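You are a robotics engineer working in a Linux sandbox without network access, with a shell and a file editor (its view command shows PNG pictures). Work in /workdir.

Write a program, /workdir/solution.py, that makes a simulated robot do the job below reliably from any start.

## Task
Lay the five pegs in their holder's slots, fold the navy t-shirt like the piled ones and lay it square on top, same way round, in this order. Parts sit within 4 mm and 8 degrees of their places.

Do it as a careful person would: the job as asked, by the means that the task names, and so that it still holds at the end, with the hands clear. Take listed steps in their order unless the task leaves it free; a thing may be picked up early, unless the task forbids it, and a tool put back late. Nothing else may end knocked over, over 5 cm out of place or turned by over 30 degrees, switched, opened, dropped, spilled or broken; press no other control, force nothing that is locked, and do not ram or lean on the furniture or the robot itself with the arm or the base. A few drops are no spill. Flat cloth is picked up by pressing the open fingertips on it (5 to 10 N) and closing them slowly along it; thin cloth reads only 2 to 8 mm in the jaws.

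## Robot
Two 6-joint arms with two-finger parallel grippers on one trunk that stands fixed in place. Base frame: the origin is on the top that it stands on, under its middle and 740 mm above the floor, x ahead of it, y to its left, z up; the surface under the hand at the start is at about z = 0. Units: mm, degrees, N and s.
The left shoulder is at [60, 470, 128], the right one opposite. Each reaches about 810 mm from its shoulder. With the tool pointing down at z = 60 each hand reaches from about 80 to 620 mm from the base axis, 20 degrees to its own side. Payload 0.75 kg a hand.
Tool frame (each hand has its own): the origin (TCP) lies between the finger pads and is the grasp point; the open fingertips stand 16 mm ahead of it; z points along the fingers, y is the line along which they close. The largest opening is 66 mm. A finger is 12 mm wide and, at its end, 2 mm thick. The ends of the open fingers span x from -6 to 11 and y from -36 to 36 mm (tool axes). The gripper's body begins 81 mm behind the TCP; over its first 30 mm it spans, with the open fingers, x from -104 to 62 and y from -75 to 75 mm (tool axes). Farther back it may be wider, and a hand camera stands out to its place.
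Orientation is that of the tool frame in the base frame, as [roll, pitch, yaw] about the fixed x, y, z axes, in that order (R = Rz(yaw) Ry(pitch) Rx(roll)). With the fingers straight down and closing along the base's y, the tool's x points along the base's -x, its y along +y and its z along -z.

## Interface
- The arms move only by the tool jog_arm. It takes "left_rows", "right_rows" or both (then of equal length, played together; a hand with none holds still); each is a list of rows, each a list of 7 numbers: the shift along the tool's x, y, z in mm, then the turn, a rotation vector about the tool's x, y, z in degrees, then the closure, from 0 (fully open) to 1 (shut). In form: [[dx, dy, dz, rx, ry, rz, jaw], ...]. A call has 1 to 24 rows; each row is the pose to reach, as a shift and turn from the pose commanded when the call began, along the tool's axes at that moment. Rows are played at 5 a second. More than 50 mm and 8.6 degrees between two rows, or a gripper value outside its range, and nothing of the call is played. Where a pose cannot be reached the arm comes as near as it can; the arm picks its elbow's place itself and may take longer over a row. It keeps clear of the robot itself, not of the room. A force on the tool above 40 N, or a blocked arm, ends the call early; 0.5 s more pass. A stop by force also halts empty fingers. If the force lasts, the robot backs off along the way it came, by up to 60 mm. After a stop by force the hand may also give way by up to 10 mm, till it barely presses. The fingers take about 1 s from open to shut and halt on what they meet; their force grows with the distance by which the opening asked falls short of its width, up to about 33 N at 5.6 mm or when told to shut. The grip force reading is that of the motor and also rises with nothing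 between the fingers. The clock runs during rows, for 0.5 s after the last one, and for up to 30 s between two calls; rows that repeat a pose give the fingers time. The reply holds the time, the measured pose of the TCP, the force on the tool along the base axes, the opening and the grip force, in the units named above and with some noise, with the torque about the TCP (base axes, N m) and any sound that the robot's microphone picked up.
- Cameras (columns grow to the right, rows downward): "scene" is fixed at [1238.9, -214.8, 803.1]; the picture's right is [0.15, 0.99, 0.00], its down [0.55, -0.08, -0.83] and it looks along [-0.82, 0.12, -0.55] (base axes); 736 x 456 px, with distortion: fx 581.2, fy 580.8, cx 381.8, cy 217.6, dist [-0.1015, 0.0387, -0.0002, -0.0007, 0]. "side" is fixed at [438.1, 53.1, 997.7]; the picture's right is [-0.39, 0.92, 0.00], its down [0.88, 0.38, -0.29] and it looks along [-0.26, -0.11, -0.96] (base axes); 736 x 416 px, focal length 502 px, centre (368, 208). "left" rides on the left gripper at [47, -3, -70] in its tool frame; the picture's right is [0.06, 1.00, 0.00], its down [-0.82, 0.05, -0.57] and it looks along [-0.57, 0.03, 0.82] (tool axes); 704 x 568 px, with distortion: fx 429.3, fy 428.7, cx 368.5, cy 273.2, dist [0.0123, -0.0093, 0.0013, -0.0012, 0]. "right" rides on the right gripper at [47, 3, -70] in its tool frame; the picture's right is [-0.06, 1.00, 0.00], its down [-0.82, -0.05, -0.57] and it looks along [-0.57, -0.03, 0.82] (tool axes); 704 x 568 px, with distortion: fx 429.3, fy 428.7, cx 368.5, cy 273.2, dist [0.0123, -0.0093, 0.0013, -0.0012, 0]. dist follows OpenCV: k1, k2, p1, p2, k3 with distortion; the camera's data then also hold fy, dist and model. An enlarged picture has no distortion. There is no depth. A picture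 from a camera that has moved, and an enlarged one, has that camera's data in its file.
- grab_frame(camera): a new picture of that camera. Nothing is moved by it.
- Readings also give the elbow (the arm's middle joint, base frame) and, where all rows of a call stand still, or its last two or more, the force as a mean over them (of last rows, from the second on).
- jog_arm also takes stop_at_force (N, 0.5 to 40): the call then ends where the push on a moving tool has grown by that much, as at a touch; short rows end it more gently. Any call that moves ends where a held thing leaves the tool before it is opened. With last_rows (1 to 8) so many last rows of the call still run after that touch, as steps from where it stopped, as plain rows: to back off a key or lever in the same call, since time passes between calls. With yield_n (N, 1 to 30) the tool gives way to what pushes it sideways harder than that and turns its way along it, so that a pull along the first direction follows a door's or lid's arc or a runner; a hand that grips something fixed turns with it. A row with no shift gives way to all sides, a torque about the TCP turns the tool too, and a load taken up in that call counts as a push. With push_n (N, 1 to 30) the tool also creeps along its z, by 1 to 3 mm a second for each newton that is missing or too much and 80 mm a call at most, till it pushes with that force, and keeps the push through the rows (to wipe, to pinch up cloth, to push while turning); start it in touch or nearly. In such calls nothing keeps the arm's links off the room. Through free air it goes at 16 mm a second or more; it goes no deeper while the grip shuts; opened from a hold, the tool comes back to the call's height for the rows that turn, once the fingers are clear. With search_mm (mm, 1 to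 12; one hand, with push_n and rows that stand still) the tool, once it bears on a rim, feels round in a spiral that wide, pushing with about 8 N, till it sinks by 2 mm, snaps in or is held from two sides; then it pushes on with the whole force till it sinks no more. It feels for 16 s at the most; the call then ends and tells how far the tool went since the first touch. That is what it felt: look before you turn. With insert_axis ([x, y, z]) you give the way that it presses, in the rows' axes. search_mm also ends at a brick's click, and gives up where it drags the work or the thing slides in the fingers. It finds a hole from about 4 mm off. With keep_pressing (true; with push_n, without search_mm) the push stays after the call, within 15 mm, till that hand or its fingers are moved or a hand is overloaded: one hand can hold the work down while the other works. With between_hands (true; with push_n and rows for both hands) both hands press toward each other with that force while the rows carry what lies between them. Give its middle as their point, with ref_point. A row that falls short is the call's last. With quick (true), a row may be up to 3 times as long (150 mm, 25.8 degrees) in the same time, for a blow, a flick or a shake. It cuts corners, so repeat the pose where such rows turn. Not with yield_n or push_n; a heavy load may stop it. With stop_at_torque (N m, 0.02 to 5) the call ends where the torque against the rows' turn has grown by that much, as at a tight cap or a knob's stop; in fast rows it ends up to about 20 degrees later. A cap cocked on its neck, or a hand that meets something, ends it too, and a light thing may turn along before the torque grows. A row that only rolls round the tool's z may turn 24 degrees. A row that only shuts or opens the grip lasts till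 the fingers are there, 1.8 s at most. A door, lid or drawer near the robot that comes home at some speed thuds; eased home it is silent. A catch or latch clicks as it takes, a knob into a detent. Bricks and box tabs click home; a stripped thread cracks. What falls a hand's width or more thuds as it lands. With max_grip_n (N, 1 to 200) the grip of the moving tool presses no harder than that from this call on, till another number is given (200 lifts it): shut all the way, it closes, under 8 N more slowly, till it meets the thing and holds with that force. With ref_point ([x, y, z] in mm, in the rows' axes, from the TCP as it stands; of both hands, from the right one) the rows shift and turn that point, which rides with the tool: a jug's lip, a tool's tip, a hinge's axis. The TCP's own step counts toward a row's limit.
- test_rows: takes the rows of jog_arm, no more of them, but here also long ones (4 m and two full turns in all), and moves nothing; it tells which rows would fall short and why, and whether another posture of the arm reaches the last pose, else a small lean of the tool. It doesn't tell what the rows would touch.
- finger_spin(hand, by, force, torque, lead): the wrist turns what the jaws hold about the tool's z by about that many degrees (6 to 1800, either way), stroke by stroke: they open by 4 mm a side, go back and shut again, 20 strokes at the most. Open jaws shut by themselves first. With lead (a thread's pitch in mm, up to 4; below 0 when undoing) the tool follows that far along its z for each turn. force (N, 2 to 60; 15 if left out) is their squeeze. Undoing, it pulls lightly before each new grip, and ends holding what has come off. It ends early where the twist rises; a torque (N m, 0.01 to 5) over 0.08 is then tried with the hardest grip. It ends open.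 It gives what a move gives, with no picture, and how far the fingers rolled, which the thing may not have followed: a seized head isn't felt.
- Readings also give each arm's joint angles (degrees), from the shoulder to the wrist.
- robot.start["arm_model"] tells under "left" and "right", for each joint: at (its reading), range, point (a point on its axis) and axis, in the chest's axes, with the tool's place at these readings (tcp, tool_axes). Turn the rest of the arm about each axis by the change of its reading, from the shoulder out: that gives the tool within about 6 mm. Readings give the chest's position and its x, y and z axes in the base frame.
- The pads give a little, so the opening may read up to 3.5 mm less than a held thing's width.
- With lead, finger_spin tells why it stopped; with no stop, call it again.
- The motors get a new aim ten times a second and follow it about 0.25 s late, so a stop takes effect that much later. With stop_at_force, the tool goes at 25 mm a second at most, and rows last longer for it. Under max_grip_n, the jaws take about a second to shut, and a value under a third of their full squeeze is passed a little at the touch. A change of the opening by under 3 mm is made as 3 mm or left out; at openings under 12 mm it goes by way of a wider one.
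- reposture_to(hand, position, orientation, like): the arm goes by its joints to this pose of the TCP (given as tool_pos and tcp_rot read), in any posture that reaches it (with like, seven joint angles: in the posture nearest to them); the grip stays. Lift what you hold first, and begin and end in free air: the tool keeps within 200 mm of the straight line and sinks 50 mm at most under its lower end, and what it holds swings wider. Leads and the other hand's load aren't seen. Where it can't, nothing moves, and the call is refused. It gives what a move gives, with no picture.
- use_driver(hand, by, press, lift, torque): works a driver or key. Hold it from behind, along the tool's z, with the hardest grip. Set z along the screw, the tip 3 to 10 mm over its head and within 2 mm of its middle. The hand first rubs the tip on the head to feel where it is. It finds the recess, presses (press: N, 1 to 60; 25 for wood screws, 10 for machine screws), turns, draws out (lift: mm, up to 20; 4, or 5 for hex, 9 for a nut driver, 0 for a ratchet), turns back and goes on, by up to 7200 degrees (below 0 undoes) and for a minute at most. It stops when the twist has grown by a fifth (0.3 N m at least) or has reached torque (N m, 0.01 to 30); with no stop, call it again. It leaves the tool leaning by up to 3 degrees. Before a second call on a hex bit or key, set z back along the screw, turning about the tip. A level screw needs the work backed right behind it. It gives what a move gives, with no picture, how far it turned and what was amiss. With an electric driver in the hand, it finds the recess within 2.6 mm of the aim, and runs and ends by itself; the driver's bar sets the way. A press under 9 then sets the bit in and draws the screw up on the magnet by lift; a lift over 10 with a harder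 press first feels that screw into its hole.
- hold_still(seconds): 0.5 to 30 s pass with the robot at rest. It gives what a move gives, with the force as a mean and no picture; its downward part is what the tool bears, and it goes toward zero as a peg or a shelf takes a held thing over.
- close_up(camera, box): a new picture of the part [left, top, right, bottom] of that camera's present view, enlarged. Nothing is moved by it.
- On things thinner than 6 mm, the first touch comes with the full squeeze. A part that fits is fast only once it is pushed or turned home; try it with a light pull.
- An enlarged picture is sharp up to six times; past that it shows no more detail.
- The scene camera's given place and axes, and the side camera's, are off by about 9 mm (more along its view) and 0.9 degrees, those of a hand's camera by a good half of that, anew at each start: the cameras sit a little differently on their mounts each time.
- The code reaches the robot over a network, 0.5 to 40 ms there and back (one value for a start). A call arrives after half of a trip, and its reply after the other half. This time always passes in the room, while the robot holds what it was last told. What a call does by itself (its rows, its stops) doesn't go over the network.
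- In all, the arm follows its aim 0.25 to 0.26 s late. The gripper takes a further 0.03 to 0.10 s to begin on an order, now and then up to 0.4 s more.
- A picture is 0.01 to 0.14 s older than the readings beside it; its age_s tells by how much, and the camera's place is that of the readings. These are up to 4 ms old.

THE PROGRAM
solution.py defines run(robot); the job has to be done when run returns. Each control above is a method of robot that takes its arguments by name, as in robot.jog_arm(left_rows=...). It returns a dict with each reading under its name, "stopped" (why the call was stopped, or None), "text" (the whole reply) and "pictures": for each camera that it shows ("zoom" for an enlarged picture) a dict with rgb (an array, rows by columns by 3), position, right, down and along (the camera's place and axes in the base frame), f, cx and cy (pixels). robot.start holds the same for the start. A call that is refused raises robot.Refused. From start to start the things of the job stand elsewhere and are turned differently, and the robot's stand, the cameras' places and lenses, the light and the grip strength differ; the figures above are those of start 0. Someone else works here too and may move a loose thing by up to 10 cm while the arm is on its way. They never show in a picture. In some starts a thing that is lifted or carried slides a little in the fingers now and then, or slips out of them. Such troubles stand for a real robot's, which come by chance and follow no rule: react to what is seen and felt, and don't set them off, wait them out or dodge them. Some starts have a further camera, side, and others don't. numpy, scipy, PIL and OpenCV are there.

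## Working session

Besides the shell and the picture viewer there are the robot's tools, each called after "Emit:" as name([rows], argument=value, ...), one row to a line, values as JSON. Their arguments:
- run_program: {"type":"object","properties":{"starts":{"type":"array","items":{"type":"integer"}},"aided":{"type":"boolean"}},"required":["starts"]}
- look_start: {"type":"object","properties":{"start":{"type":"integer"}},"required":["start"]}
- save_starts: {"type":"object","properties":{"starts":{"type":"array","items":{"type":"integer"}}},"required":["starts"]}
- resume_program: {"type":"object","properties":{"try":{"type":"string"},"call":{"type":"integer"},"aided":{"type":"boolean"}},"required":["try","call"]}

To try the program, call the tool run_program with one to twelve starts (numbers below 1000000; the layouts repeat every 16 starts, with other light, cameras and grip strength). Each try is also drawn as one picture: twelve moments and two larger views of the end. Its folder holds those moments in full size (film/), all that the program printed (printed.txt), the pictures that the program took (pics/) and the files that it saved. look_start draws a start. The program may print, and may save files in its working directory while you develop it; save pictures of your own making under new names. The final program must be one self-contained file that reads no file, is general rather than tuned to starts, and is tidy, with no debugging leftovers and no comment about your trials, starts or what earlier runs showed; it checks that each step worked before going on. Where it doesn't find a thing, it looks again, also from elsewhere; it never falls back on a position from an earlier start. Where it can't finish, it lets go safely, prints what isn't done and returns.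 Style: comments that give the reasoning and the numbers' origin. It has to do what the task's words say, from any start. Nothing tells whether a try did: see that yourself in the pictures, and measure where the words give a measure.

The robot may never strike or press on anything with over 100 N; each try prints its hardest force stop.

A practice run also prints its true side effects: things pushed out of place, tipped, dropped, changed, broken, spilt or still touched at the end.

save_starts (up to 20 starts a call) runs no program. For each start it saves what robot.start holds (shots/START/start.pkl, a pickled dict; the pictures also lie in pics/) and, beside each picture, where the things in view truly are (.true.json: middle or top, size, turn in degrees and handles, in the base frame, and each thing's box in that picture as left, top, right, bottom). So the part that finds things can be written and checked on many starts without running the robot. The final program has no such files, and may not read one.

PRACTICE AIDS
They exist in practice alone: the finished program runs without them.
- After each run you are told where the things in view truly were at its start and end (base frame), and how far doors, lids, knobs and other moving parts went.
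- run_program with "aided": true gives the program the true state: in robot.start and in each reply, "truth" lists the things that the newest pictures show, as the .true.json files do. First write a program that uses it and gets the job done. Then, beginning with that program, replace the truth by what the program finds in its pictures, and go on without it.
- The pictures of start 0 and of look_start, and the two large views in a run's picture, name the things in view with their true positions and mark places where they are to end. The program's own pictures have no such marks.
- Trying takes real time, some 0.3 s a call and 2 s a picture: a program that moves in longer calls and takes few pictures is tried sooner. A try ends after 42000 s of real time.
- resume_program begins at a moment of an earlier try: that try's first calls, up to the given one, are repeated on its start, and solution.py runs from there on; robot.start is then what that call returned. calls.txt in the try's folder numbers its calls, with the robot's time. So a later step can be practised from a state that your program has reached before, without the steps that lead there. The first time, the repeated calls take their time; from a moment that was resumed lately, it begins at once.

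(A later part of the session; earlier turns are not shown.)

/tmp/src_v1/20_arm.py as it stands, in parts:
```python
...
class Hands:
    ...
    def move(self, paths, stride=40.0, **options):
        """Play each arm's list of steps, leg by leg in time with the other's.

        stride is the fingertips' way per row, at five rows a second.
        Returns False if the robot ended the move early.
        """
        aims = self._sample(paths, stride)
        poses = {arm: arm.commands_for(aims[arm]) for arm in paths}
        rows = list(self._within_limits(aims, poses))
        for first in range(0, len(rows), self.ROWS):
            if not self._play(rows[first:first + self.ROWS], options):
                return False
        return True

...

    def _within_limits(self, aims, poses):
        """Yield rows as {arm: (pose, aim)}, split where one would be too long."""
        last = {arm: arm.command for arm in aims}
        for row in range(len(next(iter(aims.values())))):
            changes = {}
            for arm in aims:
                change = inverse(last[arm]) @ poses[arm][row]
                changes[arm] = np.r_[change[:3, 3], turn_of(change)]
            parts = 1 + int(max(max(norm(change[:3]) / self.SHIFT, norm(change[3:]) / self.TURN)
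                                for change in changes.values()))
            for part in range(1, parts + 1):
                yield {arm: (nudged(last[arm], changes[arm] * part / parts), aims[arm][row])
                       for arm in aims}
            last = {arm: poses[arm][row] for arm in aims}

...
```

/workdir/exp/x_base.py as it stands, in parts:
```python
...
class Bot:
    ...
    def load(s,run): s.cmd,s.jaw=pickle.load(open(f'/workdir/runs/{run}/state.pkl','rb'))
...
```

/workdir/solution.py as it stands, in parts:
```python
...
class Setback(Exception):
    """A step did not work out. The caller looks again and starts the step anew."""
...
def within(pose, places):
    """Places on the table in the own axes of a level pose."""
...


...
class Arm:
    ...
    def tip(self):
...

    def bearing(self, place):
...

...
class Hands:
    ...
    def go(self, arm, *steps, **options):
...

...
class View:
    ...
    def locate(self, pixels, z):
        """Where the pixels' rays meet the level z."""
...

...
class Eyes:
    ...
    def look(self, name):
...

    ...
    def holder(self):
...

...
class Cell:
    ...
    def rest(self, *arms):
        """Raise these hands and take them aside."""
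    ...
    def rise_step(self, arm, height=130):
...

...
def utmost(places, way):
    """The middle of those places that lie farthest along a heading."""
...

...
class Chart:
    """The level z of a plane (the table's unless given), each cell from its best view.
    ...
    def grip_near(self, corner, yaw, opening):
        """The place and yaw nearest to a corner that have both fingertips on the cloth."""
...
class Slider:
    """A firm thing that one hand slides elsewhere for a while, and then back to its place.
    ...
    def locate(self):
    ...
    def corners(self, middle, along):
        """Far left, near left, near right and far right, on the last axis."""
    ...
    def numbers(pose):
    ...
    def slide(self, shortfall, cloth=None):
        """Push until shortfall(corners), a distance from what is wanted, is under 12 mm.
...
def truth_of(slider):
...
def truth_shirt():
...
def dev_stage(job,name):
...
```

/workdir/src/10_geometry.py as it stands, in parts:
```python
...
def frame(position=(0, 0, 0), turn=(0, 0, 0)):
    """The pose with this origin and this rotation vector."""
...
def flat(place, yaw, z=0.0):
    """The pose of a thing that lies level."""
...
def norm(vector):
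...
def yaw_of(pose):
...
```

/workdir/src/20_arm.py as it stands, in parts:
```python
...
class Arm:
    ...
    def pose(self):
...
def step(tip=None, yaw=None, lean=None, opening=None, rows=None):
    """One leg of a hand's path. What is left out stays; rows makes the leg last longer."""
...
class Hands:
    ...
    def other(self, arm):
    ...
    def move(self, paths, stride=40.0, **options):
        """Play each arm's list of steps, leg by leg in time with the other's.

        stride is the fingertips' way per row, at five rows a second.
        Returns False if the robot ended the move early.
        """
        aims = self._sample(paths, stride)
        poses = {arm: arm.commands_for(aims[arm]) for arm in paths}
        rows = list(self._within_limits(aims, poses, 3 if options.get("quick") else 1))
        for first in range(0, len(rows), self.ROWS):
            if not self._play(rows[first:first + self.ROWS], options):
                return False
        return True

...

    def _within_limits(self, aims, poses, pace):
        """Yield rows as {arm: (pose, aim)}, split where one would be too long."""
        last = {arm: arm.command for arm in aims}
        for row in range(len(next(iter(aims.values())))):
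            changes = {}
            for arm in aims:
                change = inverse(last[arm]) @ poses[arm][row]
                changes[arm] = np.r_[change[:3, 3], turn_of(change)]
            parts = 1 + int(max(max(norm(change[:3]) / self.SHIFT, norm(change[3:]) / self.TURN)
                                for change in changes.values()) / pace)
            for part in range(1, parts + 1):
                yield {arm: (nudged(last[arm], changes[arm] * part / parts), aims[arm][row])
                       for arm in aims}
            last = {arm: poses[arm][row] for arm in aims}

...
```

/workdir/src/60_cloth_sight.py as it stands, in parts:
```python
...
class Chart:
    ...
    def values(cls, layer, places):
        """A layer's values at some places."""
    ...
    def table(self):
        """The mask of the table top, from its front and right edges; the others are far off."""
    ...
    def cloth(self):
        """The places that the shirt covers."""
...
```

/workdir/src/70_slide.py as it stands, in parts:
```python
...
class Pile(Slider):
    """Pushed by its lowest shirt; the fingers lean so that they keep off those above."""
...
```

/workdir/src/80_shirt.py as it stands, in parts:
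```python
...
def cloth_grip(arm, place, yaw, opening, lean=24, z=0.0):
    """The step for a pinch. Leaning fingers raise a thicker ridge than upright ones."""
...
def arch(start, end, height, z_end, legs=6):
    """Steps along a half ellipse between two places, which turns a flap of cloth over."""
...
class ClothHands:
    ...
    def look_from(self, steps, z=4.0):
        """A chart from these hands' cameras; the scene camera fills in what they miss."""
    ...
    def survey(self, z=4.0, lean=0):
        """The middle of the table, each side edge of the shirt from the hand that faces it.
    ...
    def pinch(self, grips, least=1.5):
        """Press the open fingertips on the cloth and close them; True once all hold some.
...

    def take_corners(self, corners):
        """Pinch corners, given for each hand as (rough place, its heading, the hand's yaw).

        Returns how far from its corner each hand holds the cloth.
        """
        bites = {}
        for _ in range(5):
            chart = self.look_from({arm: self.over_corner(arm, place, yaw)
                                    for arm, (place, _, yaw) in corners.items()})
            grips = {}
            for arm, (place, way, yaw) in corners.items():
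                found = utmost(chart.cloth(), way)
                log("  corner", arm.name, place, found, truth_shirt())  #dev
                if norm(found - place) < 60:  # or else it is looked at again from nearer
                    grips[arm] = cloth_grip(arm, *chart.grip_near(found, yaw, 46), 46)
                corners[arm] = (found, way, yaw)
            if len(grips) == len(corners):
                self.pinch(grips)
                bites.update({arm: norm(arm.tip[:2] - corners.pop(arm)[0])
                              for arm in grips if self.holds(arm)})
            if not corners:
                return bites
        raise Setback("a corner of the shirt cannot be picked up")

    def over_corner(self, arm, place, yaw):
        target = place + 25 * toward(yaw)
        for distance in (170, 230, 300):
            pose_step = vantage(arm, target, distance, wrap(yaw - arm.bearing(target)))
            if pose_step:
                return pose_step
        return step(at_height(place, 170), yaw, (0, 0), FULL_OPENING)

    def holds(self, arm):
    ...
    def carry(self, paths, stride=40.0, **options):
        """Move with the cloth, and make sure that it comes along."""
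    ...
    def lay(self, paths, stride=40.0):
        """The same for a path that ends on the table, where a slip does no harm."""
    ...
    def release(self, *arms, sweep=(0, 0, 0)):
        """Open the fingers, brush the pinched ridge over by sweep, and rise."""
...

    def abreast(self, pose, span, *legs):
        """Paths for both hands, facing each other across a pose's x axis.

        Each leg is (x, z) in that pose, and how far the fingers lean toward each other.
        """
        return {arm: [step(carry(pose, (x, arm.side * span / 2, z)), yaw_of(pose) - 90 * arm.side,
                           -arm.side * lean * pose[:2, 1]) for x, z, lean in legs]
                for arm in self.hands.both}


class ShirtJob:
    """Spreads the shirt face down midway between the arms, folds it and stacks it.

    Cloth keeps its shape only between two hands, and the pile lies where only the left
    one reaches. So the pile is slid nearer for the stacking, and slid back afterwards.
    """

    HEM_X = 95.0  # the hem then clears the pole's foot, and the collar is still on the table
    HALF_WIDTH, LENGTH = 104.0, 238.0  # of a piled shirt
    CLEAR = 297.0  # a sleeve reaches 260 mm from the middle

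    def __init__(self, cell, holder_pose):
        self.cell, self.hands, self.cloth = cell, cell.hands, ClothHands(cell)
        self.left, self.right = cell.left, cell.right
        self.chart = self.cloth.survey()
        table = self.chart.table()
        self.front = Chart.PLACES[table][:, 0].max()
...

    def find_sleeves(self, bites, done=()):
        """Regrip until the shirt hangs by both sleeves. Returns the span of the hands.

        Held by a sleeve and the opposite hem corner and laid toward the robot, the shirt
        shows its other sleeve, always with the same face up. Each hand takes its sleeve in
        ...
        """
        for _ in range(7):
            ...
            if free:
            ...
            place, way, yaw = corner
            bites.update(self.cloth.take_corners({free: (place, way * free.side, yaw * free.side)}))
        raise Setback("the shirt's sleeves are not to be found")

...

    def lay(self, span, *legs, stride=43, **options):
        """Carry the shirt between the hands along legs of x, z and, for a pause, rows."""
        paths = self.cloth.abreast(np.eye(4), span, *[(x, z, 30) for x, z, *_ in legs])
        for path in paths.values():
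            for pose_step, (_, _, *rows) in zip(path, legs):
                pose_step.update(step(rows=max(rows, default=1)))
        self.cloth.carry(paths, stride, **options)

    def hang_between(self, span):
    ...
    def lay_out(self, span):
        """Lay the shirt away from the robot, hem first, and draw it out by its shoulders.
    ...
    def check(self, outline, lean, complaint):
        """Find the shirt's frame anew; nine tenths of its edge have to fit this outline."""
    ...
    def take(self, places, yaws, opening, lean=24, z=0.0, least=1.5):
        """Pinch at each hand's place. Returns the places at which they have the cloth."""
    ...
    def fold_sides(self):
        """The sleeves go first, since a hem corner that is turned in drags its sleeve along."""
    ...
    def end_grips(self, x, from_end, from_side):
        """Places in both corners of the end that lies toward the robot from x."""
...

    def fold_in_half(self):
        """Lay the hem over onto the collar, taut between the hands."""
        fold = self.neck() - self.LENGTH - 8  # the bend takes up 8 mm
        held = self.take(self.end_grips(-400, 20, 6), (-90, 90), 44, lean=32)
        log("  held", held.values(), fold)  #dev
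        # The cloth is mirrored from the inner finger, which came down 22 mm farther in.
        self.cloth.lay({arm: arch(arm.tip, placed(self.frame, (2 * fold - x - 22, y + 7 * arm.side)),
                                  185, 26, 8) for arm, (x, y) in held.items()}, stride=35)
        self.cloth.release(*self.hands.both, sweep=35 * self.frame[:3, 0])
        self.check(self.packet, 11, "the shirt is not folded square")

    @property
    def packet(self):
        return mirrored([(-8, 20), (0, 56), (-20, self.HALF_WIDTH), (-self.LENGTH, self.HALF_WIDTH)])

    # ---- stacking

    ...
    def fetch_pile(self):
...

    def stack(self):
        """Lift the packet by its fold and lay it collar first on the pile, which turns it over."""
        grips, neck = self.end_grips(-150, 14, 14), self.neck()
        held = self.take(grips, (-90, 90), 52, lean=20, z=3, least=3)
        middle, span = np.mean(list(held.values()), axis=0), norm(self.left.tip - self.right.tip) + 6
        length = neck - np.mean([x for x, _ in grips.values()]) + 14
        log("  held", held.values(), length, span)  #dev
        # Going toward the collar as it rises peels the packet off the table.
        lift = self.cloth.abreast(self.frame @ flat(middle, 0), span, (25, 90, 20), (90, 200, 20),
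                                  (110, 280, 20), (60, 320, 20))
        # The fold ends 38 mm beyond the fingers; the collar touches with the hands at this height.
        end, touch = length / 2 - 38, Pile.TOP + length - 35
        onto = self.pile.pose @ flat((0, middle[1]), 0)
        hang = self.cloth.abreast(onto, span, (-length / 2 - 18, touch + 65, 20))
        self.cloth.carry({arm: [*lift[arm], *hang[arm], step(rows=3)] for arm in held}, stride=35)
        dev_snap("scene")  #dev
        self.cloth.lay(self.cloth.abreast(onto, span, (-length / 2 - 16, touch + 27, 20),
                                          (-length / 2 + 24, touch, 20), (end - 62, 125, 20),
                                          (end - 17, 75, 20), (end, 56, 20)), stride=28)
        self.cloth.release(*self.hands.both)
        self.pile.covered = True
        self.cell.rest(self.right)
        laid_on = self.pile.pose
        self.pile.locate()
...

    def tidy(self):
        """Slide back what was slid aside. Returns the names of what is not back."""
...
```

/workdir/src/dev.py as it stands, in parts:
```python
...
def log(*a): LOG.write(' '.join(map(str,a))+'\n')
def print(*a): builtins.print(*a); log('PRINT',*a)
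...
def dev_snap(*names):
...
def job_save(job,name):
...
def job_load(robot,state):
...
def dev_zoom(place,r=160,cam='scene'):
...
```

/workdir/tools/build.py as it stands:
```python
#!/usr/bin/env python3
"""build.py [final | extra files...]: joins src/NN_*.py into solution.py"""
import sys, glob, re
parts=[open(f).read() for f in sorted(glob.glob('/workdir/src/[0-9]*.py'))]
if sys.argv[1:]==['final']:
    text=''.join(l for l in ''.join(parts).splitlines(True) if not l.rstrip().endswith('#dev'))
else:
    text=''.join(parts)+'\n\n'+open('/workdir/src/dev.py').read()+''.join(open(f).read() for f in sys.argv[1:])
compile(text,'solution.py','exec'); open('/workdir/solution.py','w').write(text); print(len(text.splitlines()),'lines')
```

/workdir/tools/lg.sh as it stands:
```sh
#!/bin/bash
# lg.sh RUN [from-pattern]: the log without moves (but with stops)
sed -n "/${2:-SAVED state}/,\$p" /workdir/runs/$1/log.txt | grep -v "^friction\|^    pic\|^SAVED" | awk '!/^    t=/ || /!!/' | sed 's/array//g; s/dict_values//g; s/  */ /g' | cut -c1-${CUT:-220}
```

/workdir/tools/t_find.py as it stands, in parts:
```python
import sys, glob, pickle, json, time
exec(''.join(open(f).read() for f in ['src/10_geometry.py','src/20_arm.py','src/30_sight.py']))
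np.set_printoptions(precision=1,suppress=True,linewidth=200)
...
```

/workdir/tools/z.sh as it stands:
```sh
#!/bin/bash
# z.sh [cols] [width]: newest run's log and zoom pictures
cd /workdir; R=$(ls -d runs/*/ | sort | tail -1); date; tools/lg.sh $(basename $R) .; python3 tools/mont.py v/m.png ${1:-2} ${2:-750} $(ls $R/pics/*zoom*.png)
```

View /workdir/v/m.png

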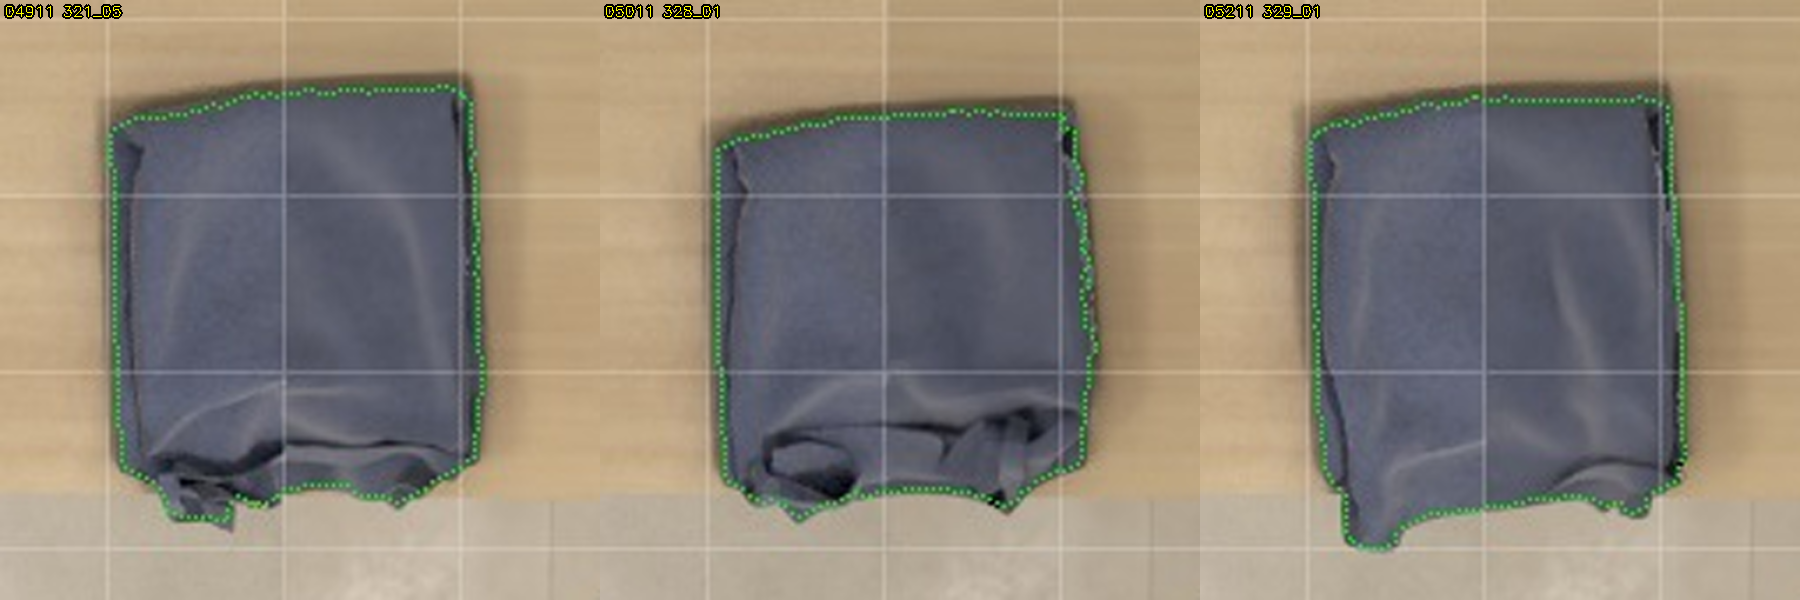

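```bash
cd /workdir && python3 - <<'E'
p='src/80_shirt.py'; s=open(p).read()
def rep(a,b):
    global s
    assert s.count(a)==1,(s.count(a),a); s=s.replace(a,b)
rep('''    def abreast(self, pose, span, *legs):
        """Paths for both hands, facing each other across a pose's x axis.

        Each leg is (x, z) in that pose, and how far the fingers lean toward each other.
        """
        return {arm: [step(carry(pose, (x, arm.side * span / 2, z)), yaw_of(pose) - 90 * arm.side,
                           -arm.side * lean * pose[:2, 1]) for x, z, lean in legs]
                for arm in self.hands.both}
''','''    def abreast(self, pose, span, lean, *legs):
        """Paths for both hands, facing each other across a pose's x axis.

        lean is along that axis and toward each other. A leg is x, z and, for a pause, rows.
        """
        return {arm: [step(carry(pose, (x, arm.side * span / 2, z)), yaw_of(pose) - 90 * arm.side,
                           pose[:2, :2] @ (lean[0], -arm.side * lean[1]), rows=max(rows, default=1))
                      for x, z, *rows in legs] for arm in self.hands.both}
''')
rep('''    def lay(self, span, *legs, stride=43, **options):
        """Carry the shirt between the hands along legs of x, z and, for a pause, rows."""
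        paths = self.cloth.abreast(np.eye(4), span, *[(x, z, 30) for x, z, *_ in legs])
        for path in paths.values():
            for pose_step, (_, _, *rows) in zip(path, legs):
                pose_step.update(step(rows=max(rows, default=1)))
        self.cloth.carry(paths, stride, **options)
''','''    def lay(self, span, *legs):
        """Carry the shirt between the hands, midway between the arms."""
        self.cloth.carry(self.cloth.abreast(np.eye(4), span, (0, 30), *legs), stride=43)
''')
a=s.index("    def fold_in_half(self):"); b=s.index("    @property\n    def packet")
s=s[:a]+'''    def fold_in_half(self):
        """Lay the hem over onto the collar.

        The pinch curls the hem back. Kept taut both ways and let go in the air, the curl
        springs open, and reaches 45 mm beyond the fingers.
        """
        held = self.take(self.end_grips(-400, 10, 4), (-90, 90), 40, lean=28)
        log("  held", held.values())  #dev
        start, span = np.mean(list(held.values()), axis=0), norm(self.left.tip - self.right.tip)
        legs = [leg["tip"][::2] for leg in arch(start, np.array([-64.0, 0]), 215, 32, 8)]
        self.cloth.lay(self.cloth.abreast(self.frame, span + 20, (-20, 42), *legs), stride=35)
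        self.cloth.release(*self.hands.both, sweep=20 * self.frame[:3, 0])
        self.check(self.packet, 11, "the shirt is not folded square")

'''+s[b:]
a=s.index("    def stack(self):"); b=s.index("        self.pile.covered = True")
s=s[:a]+'''    def stack(self):
        """Lift the packet by its fold and lay it collar first on the pile, which turns it over."""
        grips = self.end_grips(-150, 12, 14)
        held = self.take(grips, (-90, 90), 46, lean=20, z=3, least=3)
        middle, span = np.mean(list(held.values()), axis=0), norm(self.left.tip - self.right.tip) + 16
        length = 12 - np.mean([x for x, _ in grips.values()])
        log("  held", held.values(), length, span)  #dev
        # Going toward the collar as it rises peels the packet off the table.
        lift = self.cloth.abreast(self.frame @ flat(middle, 0), span, (0, 20),
                                  (25, 90), (90, 200), (110, 280), (60, 320))
        # Legs from the collar's place, as shares of what hangs below the fingers. They follow
        # the curve of a chain that is as taut as the friction of its laid part allows.
        collar = self.pile.pose @ flat((-length / 2 - 6, middle[1]), 0, Pile.TOP)
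        shares = np.array([(-0.07, 1.2), (-0.07, 1.03), (0.13, 0.92), (0.38, 0.76), (0.62, 0.55),
                           (0.84, 0.31), (0.95, 0.16)])
        above, *legs = shares * (length - 18)
        hang = self.cloth.abreast(collar, span, (0, 20), above, (*above, 3))
        self.cloth.carry({arm: lift[arm] + hang[arm] for arm in held}, stride=35)
        dev_snap("scene")  #dev
        self.cloth.lay(self.cloth.abreast(collar, span, (-25, 30), *legs), stride=28)
        dev_zoom((*self.pile.pose[:2, 3], 50))  #dev
        self.cloth.release(*self.hands.both, sweep=20 * collar[:3, 0])
'''+s[b:]
rep("    HEM_X = 95.0  # the hem then clears the pole's foot, and the collar is still on the table\n","")
open(p,'w').write(s)
p='src/20_arm.py'; s=open(p).read()
rep('''self._within_limits(aims, poses, 3 if options.get("quick") else 1)''','self._within_limits(aims, poses)')
rep('def _within_limits(self, aims, poses, pace):','def _within_limits(self, aims, poses):')
rep('for change in changes.values()) / pace)','for change in changes.values()))')
open(p,'w').write(s)
E
grep -n "lay(" src/80_shirt.py | head -20
cat > exp/r.py <<'E'
def run(robot):
    try:
        job=job_load(robot,'049_start11/sides')
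        job.fold_in_half(); job_save(job,'half'); dev_zoom((480,0,20))
        job.fetch_pile(); job_save(job,'fetch')
        job.stack(); job_save(job,'stack'); dev_zoom((*job.pile.pose[:2,3],50))
    except Setback as e: print(e); job_save(job,'bad')
E
python3 tools/build.py exp/r.py
```

```text
108:    def lay(self, paths, stride=40.0):
216:                self.lay(span + 25, (480, 400), (480, 380, 4), (170, 50))  # the diagonal is longer
222:                self.lay(span, (190, 385), (240, 340), (470, 150), (480, 50))
242:    def lay(self, span, *legs):
250:        self.lay(span, (x + 40, z), (x, z), (x, z, 2))
254:            self.lay(span, (x, z, 2))
271:        self.lay(span, (72, 420), (72, 420, 3), (72, 372), (112, 330), (380, 135), (365, 25))
281:        self.cloth.lay({arm: arch(place, place + (hem + 458 - edges[arm][0], 3 * arm.side), 60, 14)
327:        self.cloth.lay({arm: arch(arm.tip, end, height, z_end)}, stride=28)
366:        self.cloth.lay(self.cloth.abreast(self.frame, span + 20, (-20, 42), *legs), stride=35)
409:        self.cloth.lay(self.cloth.abreast(collar, span, (-25, 30), *legs), stride=28)
2259 lines
```

Emit:
resume_program(try="049_start11", call=311, aided=true)

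```text
start 11: the program ran to its end; ended at 593 s after 47 calls; force stops 0; side effects: ft pile was pushed out of place; picture: runs/053_start11/film.png
truly, at the start (base frame, mm): peg holder middle [288.0, -412.0, 8.0], turned -102.0 degrees; line peg middle [442.0, -335.0, 8.0], turned 163.0 degrees; line peg middle [452.0, -61.0, 8.0], turned 118.0 degrees; line peg middle [371.0, -181.0, 8.0], turned 142.0 degrees; line peg middle [470.0, -215.0, 8.0], turned 125.0 degrees; line peg middle [242.0, -109.0, 8.0], turned -26.0 degrees; navy t-shirt middle [326.0, 178.0, 26.0], its own corners (two of the hem, then the upper outer ends) [[375.0, 211.0, 6.0], [359.0, 160.0, 2.0], [310.0, 209.0, 1.0], [356.0, 35.0, 7.0]], the middle of its top edge [294.0, 132.0, 2.0], 20% lying open
truly, at the end (base frame, mm): peg holder middle [289.0, -412.0, 8.0], turned -99.0 degrees; line peg middle [356.0, -422.0, 14.0], turned -100.0 degrees; line peg middle [221.0, -401.0, 14.0], turned 81.0 degrees; line peg middle [324.0, -416.0, 14.0], turned -99.0 degrees; line peg middle [290.0, -413.0, 14.0], turned 80.0 degrees; line peg middle [257.0, -407.0, 14.0], turned 80.0 degrees; navy t-shirt middle [347.0, 296.0, 55.0], its own corners (two of the hem, then the upper outer ends) [[223.0, 214.0, 43.0], [298.0, 401.0, 43.0], [304.0, 298.0, 47.0], [307.0, 333.0, 54.0]], the middle of its top edge [222.0, 317.0, 30.0], 30% lying open; piled t-shirt middle [348.0, 295.0, 31.0], turned 77.0 degrees; piled t-shirt middle [341.0, 310.0, 10.0], turned 74.0 degrees
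```

```bash
cd /workdir && tools/z.sh; R=runs/053_start11; python3 tools/mont.py v/m.png 2 750 $(ls $R/pics/*zoom*.png) $(ls $R/pics/*left*.png | tail -1)
```

```text
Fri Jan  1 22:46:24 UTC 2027
 pinch [('left', 6.9, ([120.4, 61.6, 5.8]), ([ 4.2, -5.4]), 28), ('right', 3.4, ([ 124.9, -114.4, 3.9]), ([2.9, 5.1]), 28)]
 held ([([-454.8, 83.1]), ([-465.1, -92.7])])
CHECK [574.3 12. ] 2.1 [ 2. 4. 4.8 12.3] TRUE [[570, -55, 6], [532, 115, 15], [464, -24, 23], [454, 23, 17]] [563, 13, 2] 0.28 top 56.0
 pile [352.1 489.5] 21.0 [1.3 2.7 4.3]
 slide pile [352.1 489.5] 21.0 314 TRUE (343,490,24) (331,491,21)
 stroke 3 [349.6 311.9] -23
 pile [361.5 324.3] -16.8 [1.4 2.5 4.3]
 slide pile [361.5 324.3] -16.8 27 TRUE (352,324,-14) (345,339,-17)
 stroke 3 [353. 297.6] -18
 pile [358. 295.2] -15.9 [1.1 2.2 3.8]
 slide pile [358. 295.2] -15.9 3 TRUE (348,295,-13) (341,310,-16)
CHECK [574. 11.2] 1.9 [ 1.9 3.9 4.7 11.8] TRUE [[570, -55, 6], [532, 115, 15], [464, -24, 23], [454, 23, 17]] [563, 13, 2] 0.28 top 56.0
 pinch [('left', 6.7, ([348.5, 90.2, 8.6]), ([ 3.3, -3.5]), 20), ('right', 7.0, ([362.3, -77.5, 10.7]), ([5.8, 7. ]), 20)]
 held ([([-222.7, 86.4]), ([-214.5, -81.7])]) 235.2534129401939 184.33095933663216
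 pile [356.6 293.5] -15.5 [ 9.8 16.3 20.7]
STACK [-140.9 -120.9] [122.1 104.3] TRUE [[223, 214, 43], [298, 401, 43], [304, 298, 47], [307, 333, 54]] [222, 317, 30] 0.3 top 81.0 TRUE (348,295,-13) (341,310,-16)
```

View /workdir/v/m.png

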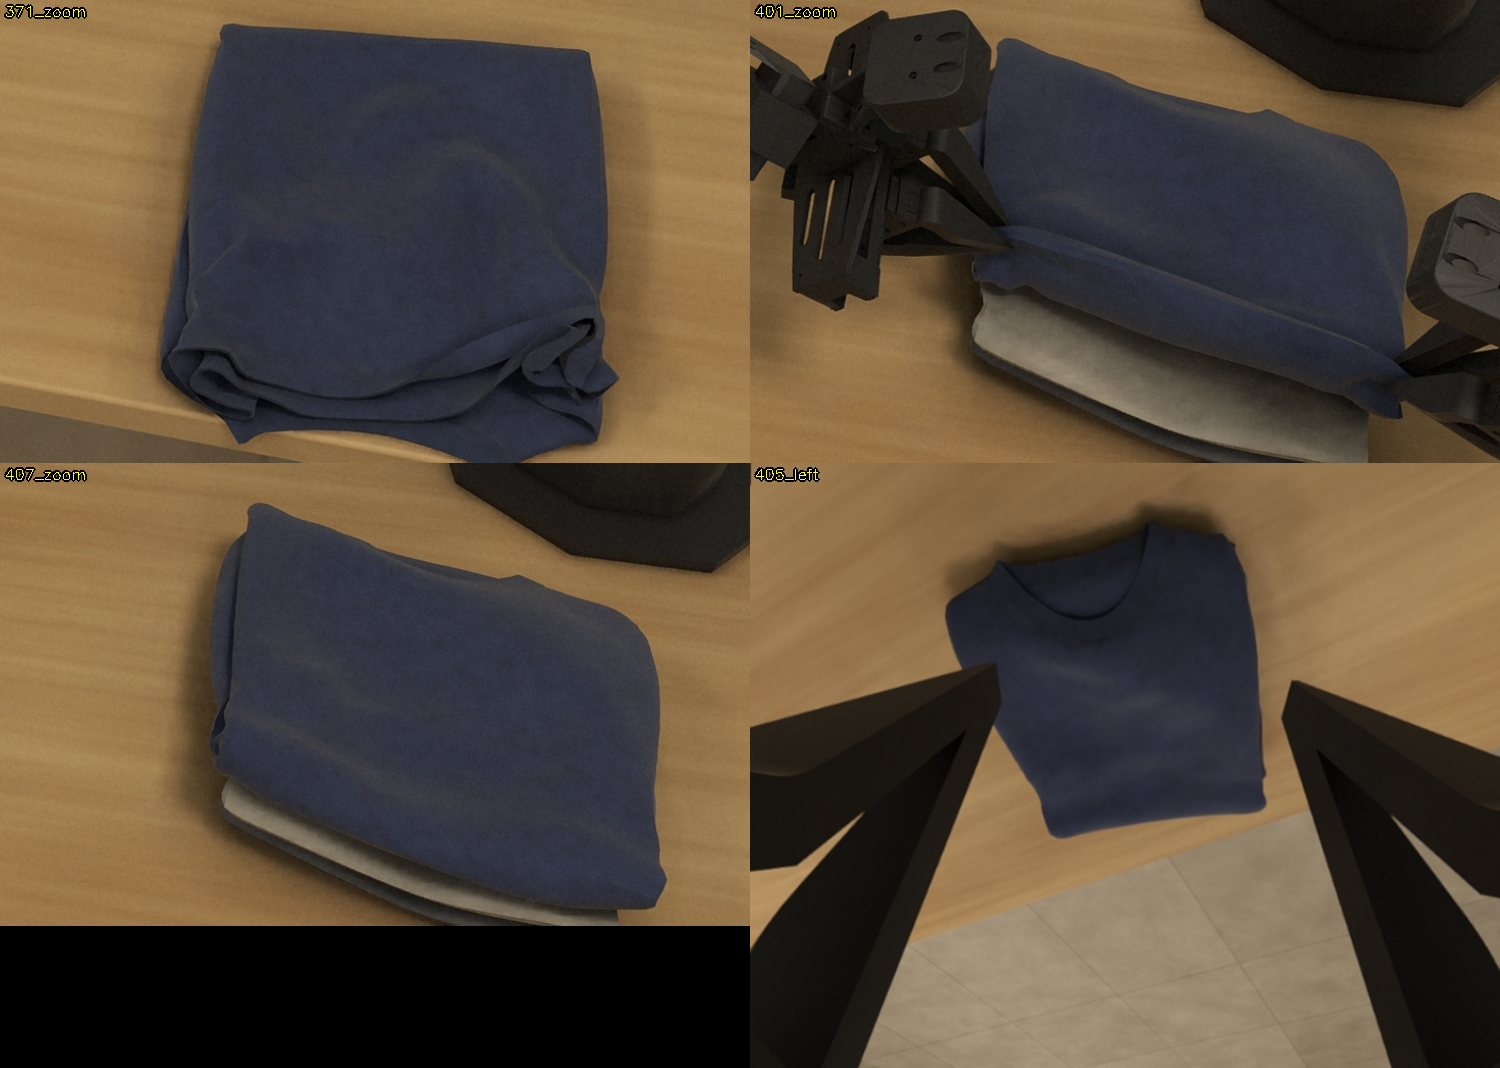

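```bash
cd /workdir
sed -i 's/np.array(\[-64.0, 0\])/np.array([-52.0, 0])/; s/flat((-length \/ 2 - 6, middle\[1\]), 0, Pile.TOP)/flat((-length \/ 2, middle[1]), 0, Pile.TOP)/' src/80_shirt.py
python3 - <<'E'
import json,glob,numpy as np
for s in range(16):
    T={}
    for f in glob.glob(f'/workdir/shots/{s}/pics/*.true.json'):
        d=json.load(open(f)); d=d if isinstance(d,list) else d.get('things',d)
        for t in d:
            if t['name']!='line peg' and not (t['name']=='piled t-shirt' and t['centre'][2]<20): T[t['name']]=t
    n=T['navy t-shirt']; c=np.array(n['own_corners'])[:,:2]; S=c[3]
    p=T.get('piled t-shirt'); h=T.get('peg holder')
    print(s,'heap',n['centre'][:2],'S1',S,'d',round(np.hypot(*(S-(60,-470)))),'bear',round(np.degrees(np.arctan2(S[1]+470,S[0]-60))),'pile',p and (p['centre'][:2],p['yaw']-90),'holder',h['centre'][:2],h['yaw'])
E
ls runs/039*; cat src/50_pegs.py | sed -n 1,60p
```

```text
0 heap [371.0, 252.0] S1 [363. 106.] d 651 bear 62 pile None holder [325.0, -342.0] -177.0
1 heap [316.0, 247.0] S1 [312. 101.] d 624 bear 66 pile None holder [268.0, -224.0] 96.0
2 heap [327.0, 300.0] S1 [331. 154.] d 680 bear 67 pile None holder [372.0, -128.0] -8.0
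3 heap [361.0, 252.0] S1 [365. 106.] d 652 bear 62 pile ([309.0, 539.0], -7.0) holder [198.0, -179.0] -139.0
4 heap [306.0, 82.0] S1 [309. -63.] d 477 bear 59 pile ([252.0, 294.0], 11.0) holder [442.0, -390.0] 133.0
5 heap [294.0, 174.0] S1 [244.  37.] d 539 bear 70 pile None holder [322.0, -246.0] 167.0
6 heap [375.0, 271.0] S1 [340. 129.] d 661 bear 65 pile None holder [275.0, -200.0] -81.0
7 heap [309.0, 256.0] S1 [295. 111.] d 627 bear 68 pile None holder [289.0, -337.0] 85.0
8 heap [278.0, 218.0] S1 [286.  75.] d 590 bear 67 pile None holder [375.0, -324.0] 176.0
9 heap [373.0, 273.0] S1 [379. 127.] d 677 bear 62 pile None holder [435.0, -227.0] 77.0
10 heap [294.0, 239.0] S1 [299.  93.] d 612 bear 67 pile None holder [342.0, -311.0] -73.0
11 heap [326.0, 178.0] S1 [356.  35.] d 585 bear 60 pile None holder [288.0, -412.0] -102.0
12 heap [341.0, 284.0] S1 [330. 139.] d 666 bear 66 pile None holder [286.0, -221.0] 95.0
13 heap [318.0, 49.0] S1 [346. -94.] d 472 bear 53 pile ([351.0, 345.0], 14.0) holder [410.0, -444.0] -91.0
14 heap [292.0, 248.0] S1 [327. 106.] d 635 bear 65 pile None holder [409.0, -296.0] 41.0
15 heap [301.0, 265.0] S1 [288. 120.] d 633 bear 69 pile None holder [254.0, -193.0] 97.0
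runs/039_start11:
bad1.pkl
calls.txt
chart_163_01.jpg
chart_168_02.jpg
chart_171_03.jpg
chart_181_04.jpg
chart_184_05.jpg
chart_191_06.jpg
chart_196_07.jpg
chart_203_08.jpg
chart_208_09.jpg
chart_215_10.jpg
chart_217_11.jpg
chart_219_12.jpg
chart_224_13.jpg
chart_231_14.jpg
chart_236_15.jpg
chart_239_16.jpg
chart_246_17.jpg
chart_248_18.jpg
chart_250_19.jpg
film
film.png
log.txt
pics
printed.txt
room.pkl
solution.py
state.pkl

runs/039_start12:
bad1.pkl
calls.txt
chart_230_01.jpg
chart_241_02.jpg
chart_243_03.jpg
chart_247_04.jpg
film
film.png
log.txt
pics
printed.txt
room.pkl
solution.py
state.pkl
# ---------------------------------------------------------------------- pegs

class PegJob:
    """Lays the pegs in the slots with the right hand; the left hands on what only it reaches.

    A slot leaves a peg 1.6 mm on each side and 1.9 mm at each end, and no room for fingers.
    """

    GRIP_HEIGHT = 7.5  # the fingertips take only the peg's upper half
    GRIP_OFFSET = 6.0  # toward the camera, which then sees both ends of the peg
    TILT = 12.0  # with the prongs 7 mm down in a slot the fingertips are still above its rim
    SIDE_LOOKS = ((200, -100), (480, -100), (480, -400), (250, -300), (250, 150), (480, 150),
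                  (300, 380))

    def __init__(self, cell):
        self.cell, self.hands, self.eyes = cell, cell.hands, cell.eyes
        self.right = cell.right
        self.holder = self.eyes.holder()
        self.filled = [False] * len(SLOT_OFFSETS)
        self.loose = []
        self.scene = None
        self.tried = []  # where pegs have been reached for, so that others go first next time

    def run(self):
        """True once a look shows a peg down in each slot."""
        setbacks = 0
        for _ in range(25):
            try:
                self.survey()
                if all(self.filled):
                    return True
                self.move_one()
                setbacks = 0
            except Setback as setback:
                print("Pegs:", setback)
                self.cell.let_go()
                setbacks += 1
                if setbacks > 4:
                    break
        return False

    # ---- looking

    def slot(self, number, turn=0):
        return nudged(self.holder, (0, SLOT_OFFSETS[number], SLOT_FLOOR, 0, 0, turn))

    def over_holder(self, place, margin=0.0):
        local = carry(inverse(self.holder), at_height(place, 0))[:2]
        return bool(np.all(np.abs(local) < HOLDER_SIZE / 2 + margin))

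    def survey(self):
        """Find the holder, the slots that are filled and the pegs that are still loose."""
        places = itertools.cycle(self.SIDE_LOOKS)
        for attempt in range(10):
            views = None if self.holder is None else self.inspect_slots()
            if views:
                break
            if attempt % 3 == 0:
                self.cell.rest(*self.hands.both)
                found = find_holder(self.eyes.look("scene"), sizes=(8, 8, 8, 1.5, 1.5, 5))
```

```bash
cd /workdir && cp -r src src_bak_053 && python3 - <<'E'
p='src/80_shirt.py'; s=open(p).read()
def rep(a,b):
    global s
    assert s.count(a)==1,(s.count(a),a); s=s.replace(a,b)
def between(a,b,new):
    global s
    i=s.index(a); j=s.index(b,i); s=s[:i]+new+s[j:]
between('    def take_corners(self, corners):','    def over_corner','''    def take_corner(self, arm, place, way, yaw, z=0.0):
        """Pinch the corner that lies farthest along a heading, from about this yaw.

        place is where to look for it first. Returns how far from it the hand holds the cloth.
        """
        for _ in range(6):
            chart = self.look_from({arm: self.over_corner(arm, place, yaw)}, z + 4)
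            expected, place = place, utmost(chart.cloth(), way)
            log("  corner", arm.name, expected, place, truth_shirt())  #dev
            if norm(place - expected) < 60:  # or else it is looked at again from nearer
                self.pinch({arm: cloth_grip(arm, *chart.grip_near(place, yaw, 46), 46, z=z)})
                if self.holds(arm):
                    return norm(arm.tip[:2] - place)
        raise Setback("a corner of the shirt cannot be picked up")

''')
between('    def run(self):\n        """True once a look shows the folded','    def find_sleeves','''    def run(self):
        """True once a look shows the folded shirt square on the pile."""
        for attempt in range(6):
            try:
                self.make_room()
                dev_stage(self, "room")  #dev
                self.spread(trails=min(attempt + 1, 3))
                dev_stage(self, "spread")  #dev
                self.fold_sides()
                dev_stage(self, "sides")  #dev
                self.fold_in_half()
                dev_stage(self, "half")  #dev
                self.fetch_pile()
                dev_stage(self, "fetch")  #dev
                self.stack()
                dev_stage(self, "stack")  #dev
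                self.check_stack()
                return True
            except Setback as setback:
                print("Shirt:", setback)
                self.put_down()
                self.chart = self.cloth.survey()
                if dev_stage(self, "bad"): return False  #dev
        return False

    def put_down(self):
        """Trail what is still held onto the middle of the table, each side toward its own arm."""
        holding = [arm for arm in (self.right, self.left) if self.cloth.holds(arm)][:1]
        for arm in self.hands.both:
            if arm not in holding:
                self.cloth.release(arm)
                self.cell.rest(arm)
        for arm in holding:
            self.hands.go(arm, self.cell.rise_step(arm, 200),
                          step((330, -120 * arm.side, 560), -60 * arm.side, (0, 0)),
                          step((330, 170 * arm.side, 70)), stride=46)
            self.cloth.release(arm)

    def make_room(self):
        if self.holder:
            self.cell.rest(self.left)
            self.holder.slide(lambda corners: corners.imag.max(-1) + self.CLEAR, self.chart.shirt)
        if self.pile.pose is None:
            self.pile.locate()

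    # ---- spreading

    def spread(self, trails):
        """Lay the shirt flat.

        The lowest point of a hanging shirt is a corner. What sticks out of a heap mostly is
        one too; where that has failed, the hands take the lowest point by turns.
        """
        if norm(utmost(self.chart.cloth(), -90) - self.right.shoulder[:2]) > 700:
            self.hand_over(-90)
        arm = self.right
        bites = {arm: self.take_utmost(arm, -90)}
        for _ in range(trails):
            self.trail(arm)
            arm = self.hands.other(arm)
            bites[arm] = self.cloth.take_corner(arm, np.array([330.0, 30 * arm.side]),
                                                90 * arm.side, -90 * arm.side)
        self.lay_out(self.find_sleeves(bites))

    def take_utmost(self, arm, way):
        """Pinch what sticks out farthest along a heading, with the camera clear of the heap."""
        corner = utmost(self.chart.cloth(), way)
        self.cell.rest(self.hands.other(arm))
        yaw = arm.bearing(corner) if norm(corner - arm.shoulder[:2]) > 600 else way + 180
        on_pile = np.all(np.abs(within(self.pile.pose, corner)) < Pile.HALF + 15)
        return self.cloth.take_corner(arm, corner, way, yaw, Pile.TOP * on_pile)

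    def hand_over(self, way):
        """With the left hand, bring what lies farthest along a heading to the right one."""
        self.take_utmost(self.left, way)
        self.cloth.carry({self.left: [self.cell.rise_step(self.left, 120), step((330, 200, 350), -60, (0, 0)),
                                      step((330, 200, 560)), step((330, -150, 60))]}, stride=46)
        self.cloth.release(self.left)
        self.chart = self.cloth.survey()

    def trail(self, arm):
        """Hang the shirt from one hand and trail it down, its lowest corner toward the other."""
        other, side = self.hands.other(arm), arm.side
        if self.cloth.holds(other):
            self.cloth.release(other)
            self.cell.rest(other)
        # It hangs some 520 mm long. A slanting descent keeps its end from curling under.
        self.cloth.carry({arm: [
            self.cell.rise_step(arm, 120), step((330, -60 * side, 350), -60 * side, (0, 0)),
            step((330, -120 * side, 600)), step(rows=5), step((330, -120 * side, 535)),
            step((330, 290 * side, 330), lean=(0, -50 * side))]}, stride=46)
        self.pile.covered = False

        def in_the_way(corners):
            return self.CLEAR - corners.imag.min(-1)
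        if arm is self.right and in_the_way(self.pile.corners(*Slider.numbers(self.pile.pose))) > 12:
            self.pile.slide(in_the_way, Chart([self.cell.eyes.look("scene")]).shirt)

''')
rep('''            bites.update(self.cloth.take_corners({free: (place, way * free.side, yaw * free.side)}))''','''            bites[free] = self.cloth.take_corner(free, place, way * free.side, yaw * free.side)''')
between('        self.pile.covered = True\n','    def tidy','''        self.pile.covered = True

    def check_stack(self):
        """Each edge has to be within the task's 25 mm of the pile's."""
        self.cell.rest(self.right)
        laid_on = self.pile.pose
        self.pile.locate()
        places = within(laid_on, Chart([self.pile.view], Pile.TOP + 17).cloth())
        misses = np.array([places.min(0), places.max(0)]) - [(-132, -107), (112, 107)]
        log("STACK", misses.ravel(), truth_shirt(), truth_of(self.pile))  #dev
        dev_zoom((*self.pile.pose[:2, 3], 50))  #dev
        if np.abs(misses).max() > 25:
            raise Setback("the shirt does not lie square on the pile")

''')
open(p,'w').write(s)
E
python3 tools/build.py && python3 -m pyflakes solution.py 2>/dev/null | head
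```

```text
2295 lines
```

Emit:
run_program(starts=[12,4], aided=true)

```text
start 12: the program crashed; ended at 585 s after 392 calls; force stops 0; side effects: ft tee is still touched; picture: runs/054_start12/film.png
truly, at the start (base frame, mm): peg holder middle [286.0, -221.0, 8.0], turned 95.0 degrees; line peg middle [286.0, -103.0, 8.0], turned 159.0 degrees; line peg middle [514.0, 51.0, 8.0], turned 88.0 degrees; line peg middle [387.0, -89.0, 8.0], turned 150.0 degrees; line peg middle [495.0, -49.0, 8.0], turned -74.0 degrees; line peg middle [403.0, 5.0, 8.0], turned 151.0 degrees; navy t-shirt middle [341.0, 284.0, 26.0], its own corners (two of the hem, then the upper outer ends) [[398.0, 302.0, 6.0], [368.0, 258.0, 2.0], [334.0, 318.0, 1.0], [330.0, 139.0, 7.0]], the middle of its top edge [298.0, 250.0, 2.0], 20% lying open
truly, at the end (base frame, mm): peg holder middle [297.0, -363.0, 8.0], turned 89.0 degrees; line peg middle [229.0, -361.0, 14.0], turned -93.0 degrees; line peg middle [265.0, -361.0, 14.0], turned 87.0 degrees; line peg middle [364.0, -362.0, 14.0], turned -91.0 degrees; line peg middle [298.0, -361.0, 14.0], turned 87.0 degrees; line peg middle [329.0, -362.0, 14.0], turned -92.0 degrees; navy t-shirt middle [343.0, 285.0, 26.0], its own corners (two of the hem, then the upper outer ends) [[399.0, 303.0, 6.0], [367.0, 258.0, 2.0], [334.0, 318.0, 1.0], [334.0, 151.0, 14.0]], the middle of its top edge [298.0, 250.0, 2.0], 19% lying open; piled t-shirt middle [337.0, 583.0, 31.0], turned 71.0 degrees; piled t-shirt middle [330.0, 593.0, 10.0], turned 69.0 degrees
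Pegs: a peg is no longer where it was
Traceback (most recent call last):
  File "solution.py", line 2182, in run
    if shirt.run():
       ~~~~~~~~~^^
  File "solution.py", line 1844, in run
    self.spread(trails=min(attempt + 1, 3))
    ~~~~~~~~~~~^^^^^^^^^^^^^^^^^^^^^^^^^^^^
  File "solution.py", line 1896, in spread
    self.trail(arm)
    ~~~~~~~~~~^^^^^
TypeError: ShirtJob.trail() takes 1 positional argument but 2 were given

start 4: the program crashed; ended at 268 s after 178 calls; force stops 0; side effects: ft tee is still touched; picture: runs/054_start4/film.png
truly, at the start (base frame, mm): peg holder middle [442.0, -390.0, 8.0], turned 133.0 degrees; line peg middle [513.0, -246.0, 8.0], turned -153.0 degrees; line peg middle [468.0, -163.0, 8.0], turned -87.0 degrees; line peg middle [259.0, -343.0, 8.0], turned 92.0 degrees; line peg middle [266.0, -222.0, 8.0], turned -152.0 degrees; line peg middle [388.0, -229.0, 8.0], turned -36.0 degrees; navy t-shirt middle [306.0, 82.0, 27.0], its own corners (two of the hem, then the upper outer ends) [[361.0, 106.0, 6.0], [336.0, 60.0, 2.0], [296.0, 116.0, 1.0], [309.0, -63.0, 7.0]], the middle of its top edge [266.0, 44.0, 2.0], 20% lying open; piled t-shirt middle [252.0, 294.0, 31.0], turned 101.0 degrees; piled t-shirt middle [238.0, 293.0, 10.0], turned 98.0 degrees
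truly, at the end (base frame, mm): peg holder middle [441.0, -389.0, 8.0], turned 133.0 degrees; line peg middle [490.0, -343.0, 14.0], turned 135.0 degrees; line peg middle [416.0, -414.0, 14.0], turned 134.0 degrees; line peg middle [441.0, -388.0, 14.0], turned -47.0 degrees; line peg middle [391.0, -436.0, 14.0], turned 133.0 degrees; line peg middle [464.0, -365.0, 14.0], turned -47.0 degrees; navy t-shirt middle [307.0, 82.0, 27.0], its own corners (two of the hem, then the upper outer ends) [[361.0, 106.0, 6.0], [336.0, 60.0, 2.0], [296.0, 116.0, 1.0], [326.0, -52.0, 7.0]], the middle of its top edge [266.0, 44.0, 2.0], 19% lying open; piled t-shirt middle [252.0, 294.0, 31.0], turned 101.0 degrees; piled t-shirt middle [238.0, 293.0, 10.0], turned 98.0 degrees
Traceback (most recent call last):
  File "solution.py", line 2182, in run
    if shirt.run():
       ~~~~~~~~~^^
  File "solution.py", line 1844, in run
    self.spread(trails=min(attempt + 1, 3))
    ~~~~~~~~~~~^^^^^^^^^^^^^^^^^^^^^^^^^^^^
  File "solution.py", line 1896, in spread
    self.trail(arm)
    ~~~~~~~~~~^^^^^
TypeError: ShirtJob.trail() takes 1 positional argument but 2 were given
```

```bash
cd /workdir; for s in 12 4; do echo == $s; tools/lg.sh 054_start$s; done
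```

```text
== 12
table 576.0 -522.0
 slide holder [ 300. -230.3] 89.2 114 TRUE (296,-228,89)
 stroke 2 [ 298.4 -356.3] 89
 slide holder [ 299.9 -363.7] 88.8 -19 TRUE (297,-363,89)
 pile [350.4 584.2] -19.7 [1.7 3. 4.2]
==== DONE room t 573.3 w 634
 corner right [346.4 137.2] [349.4 141.2] TRUE [[398, 302, 6], [368, 258, 2], [334, 318, 1], [330, 139, 7]] [298, 250, 2] 0.2 top 80.0
 pinch [('right', 4.0, ([354.1, 176.3, 12.6]), ([4.1, 4.3]), 34)]
== 4
table 570.0 -524.0
 slide holder [ 441.3 -392.8] 132.9 -2 TRUE (441,-389,133)
 pile [258.5 293.6] 7.0 [1.6 3. 5.3]
==== DONE room t 255.1 w 292
 corner right [320.3 -61.8] [320.9 -63.4] TRUE [[361, 106, 6], [336, 60, 2], [296, 116, 1], [309, -63, 7]] [266, 44, 2] 0.2 top 81.0
 pinch [('right', 3.7, ([330.8, -32.4, 6.9]), ([4.8, 5.6]), 24)]
```

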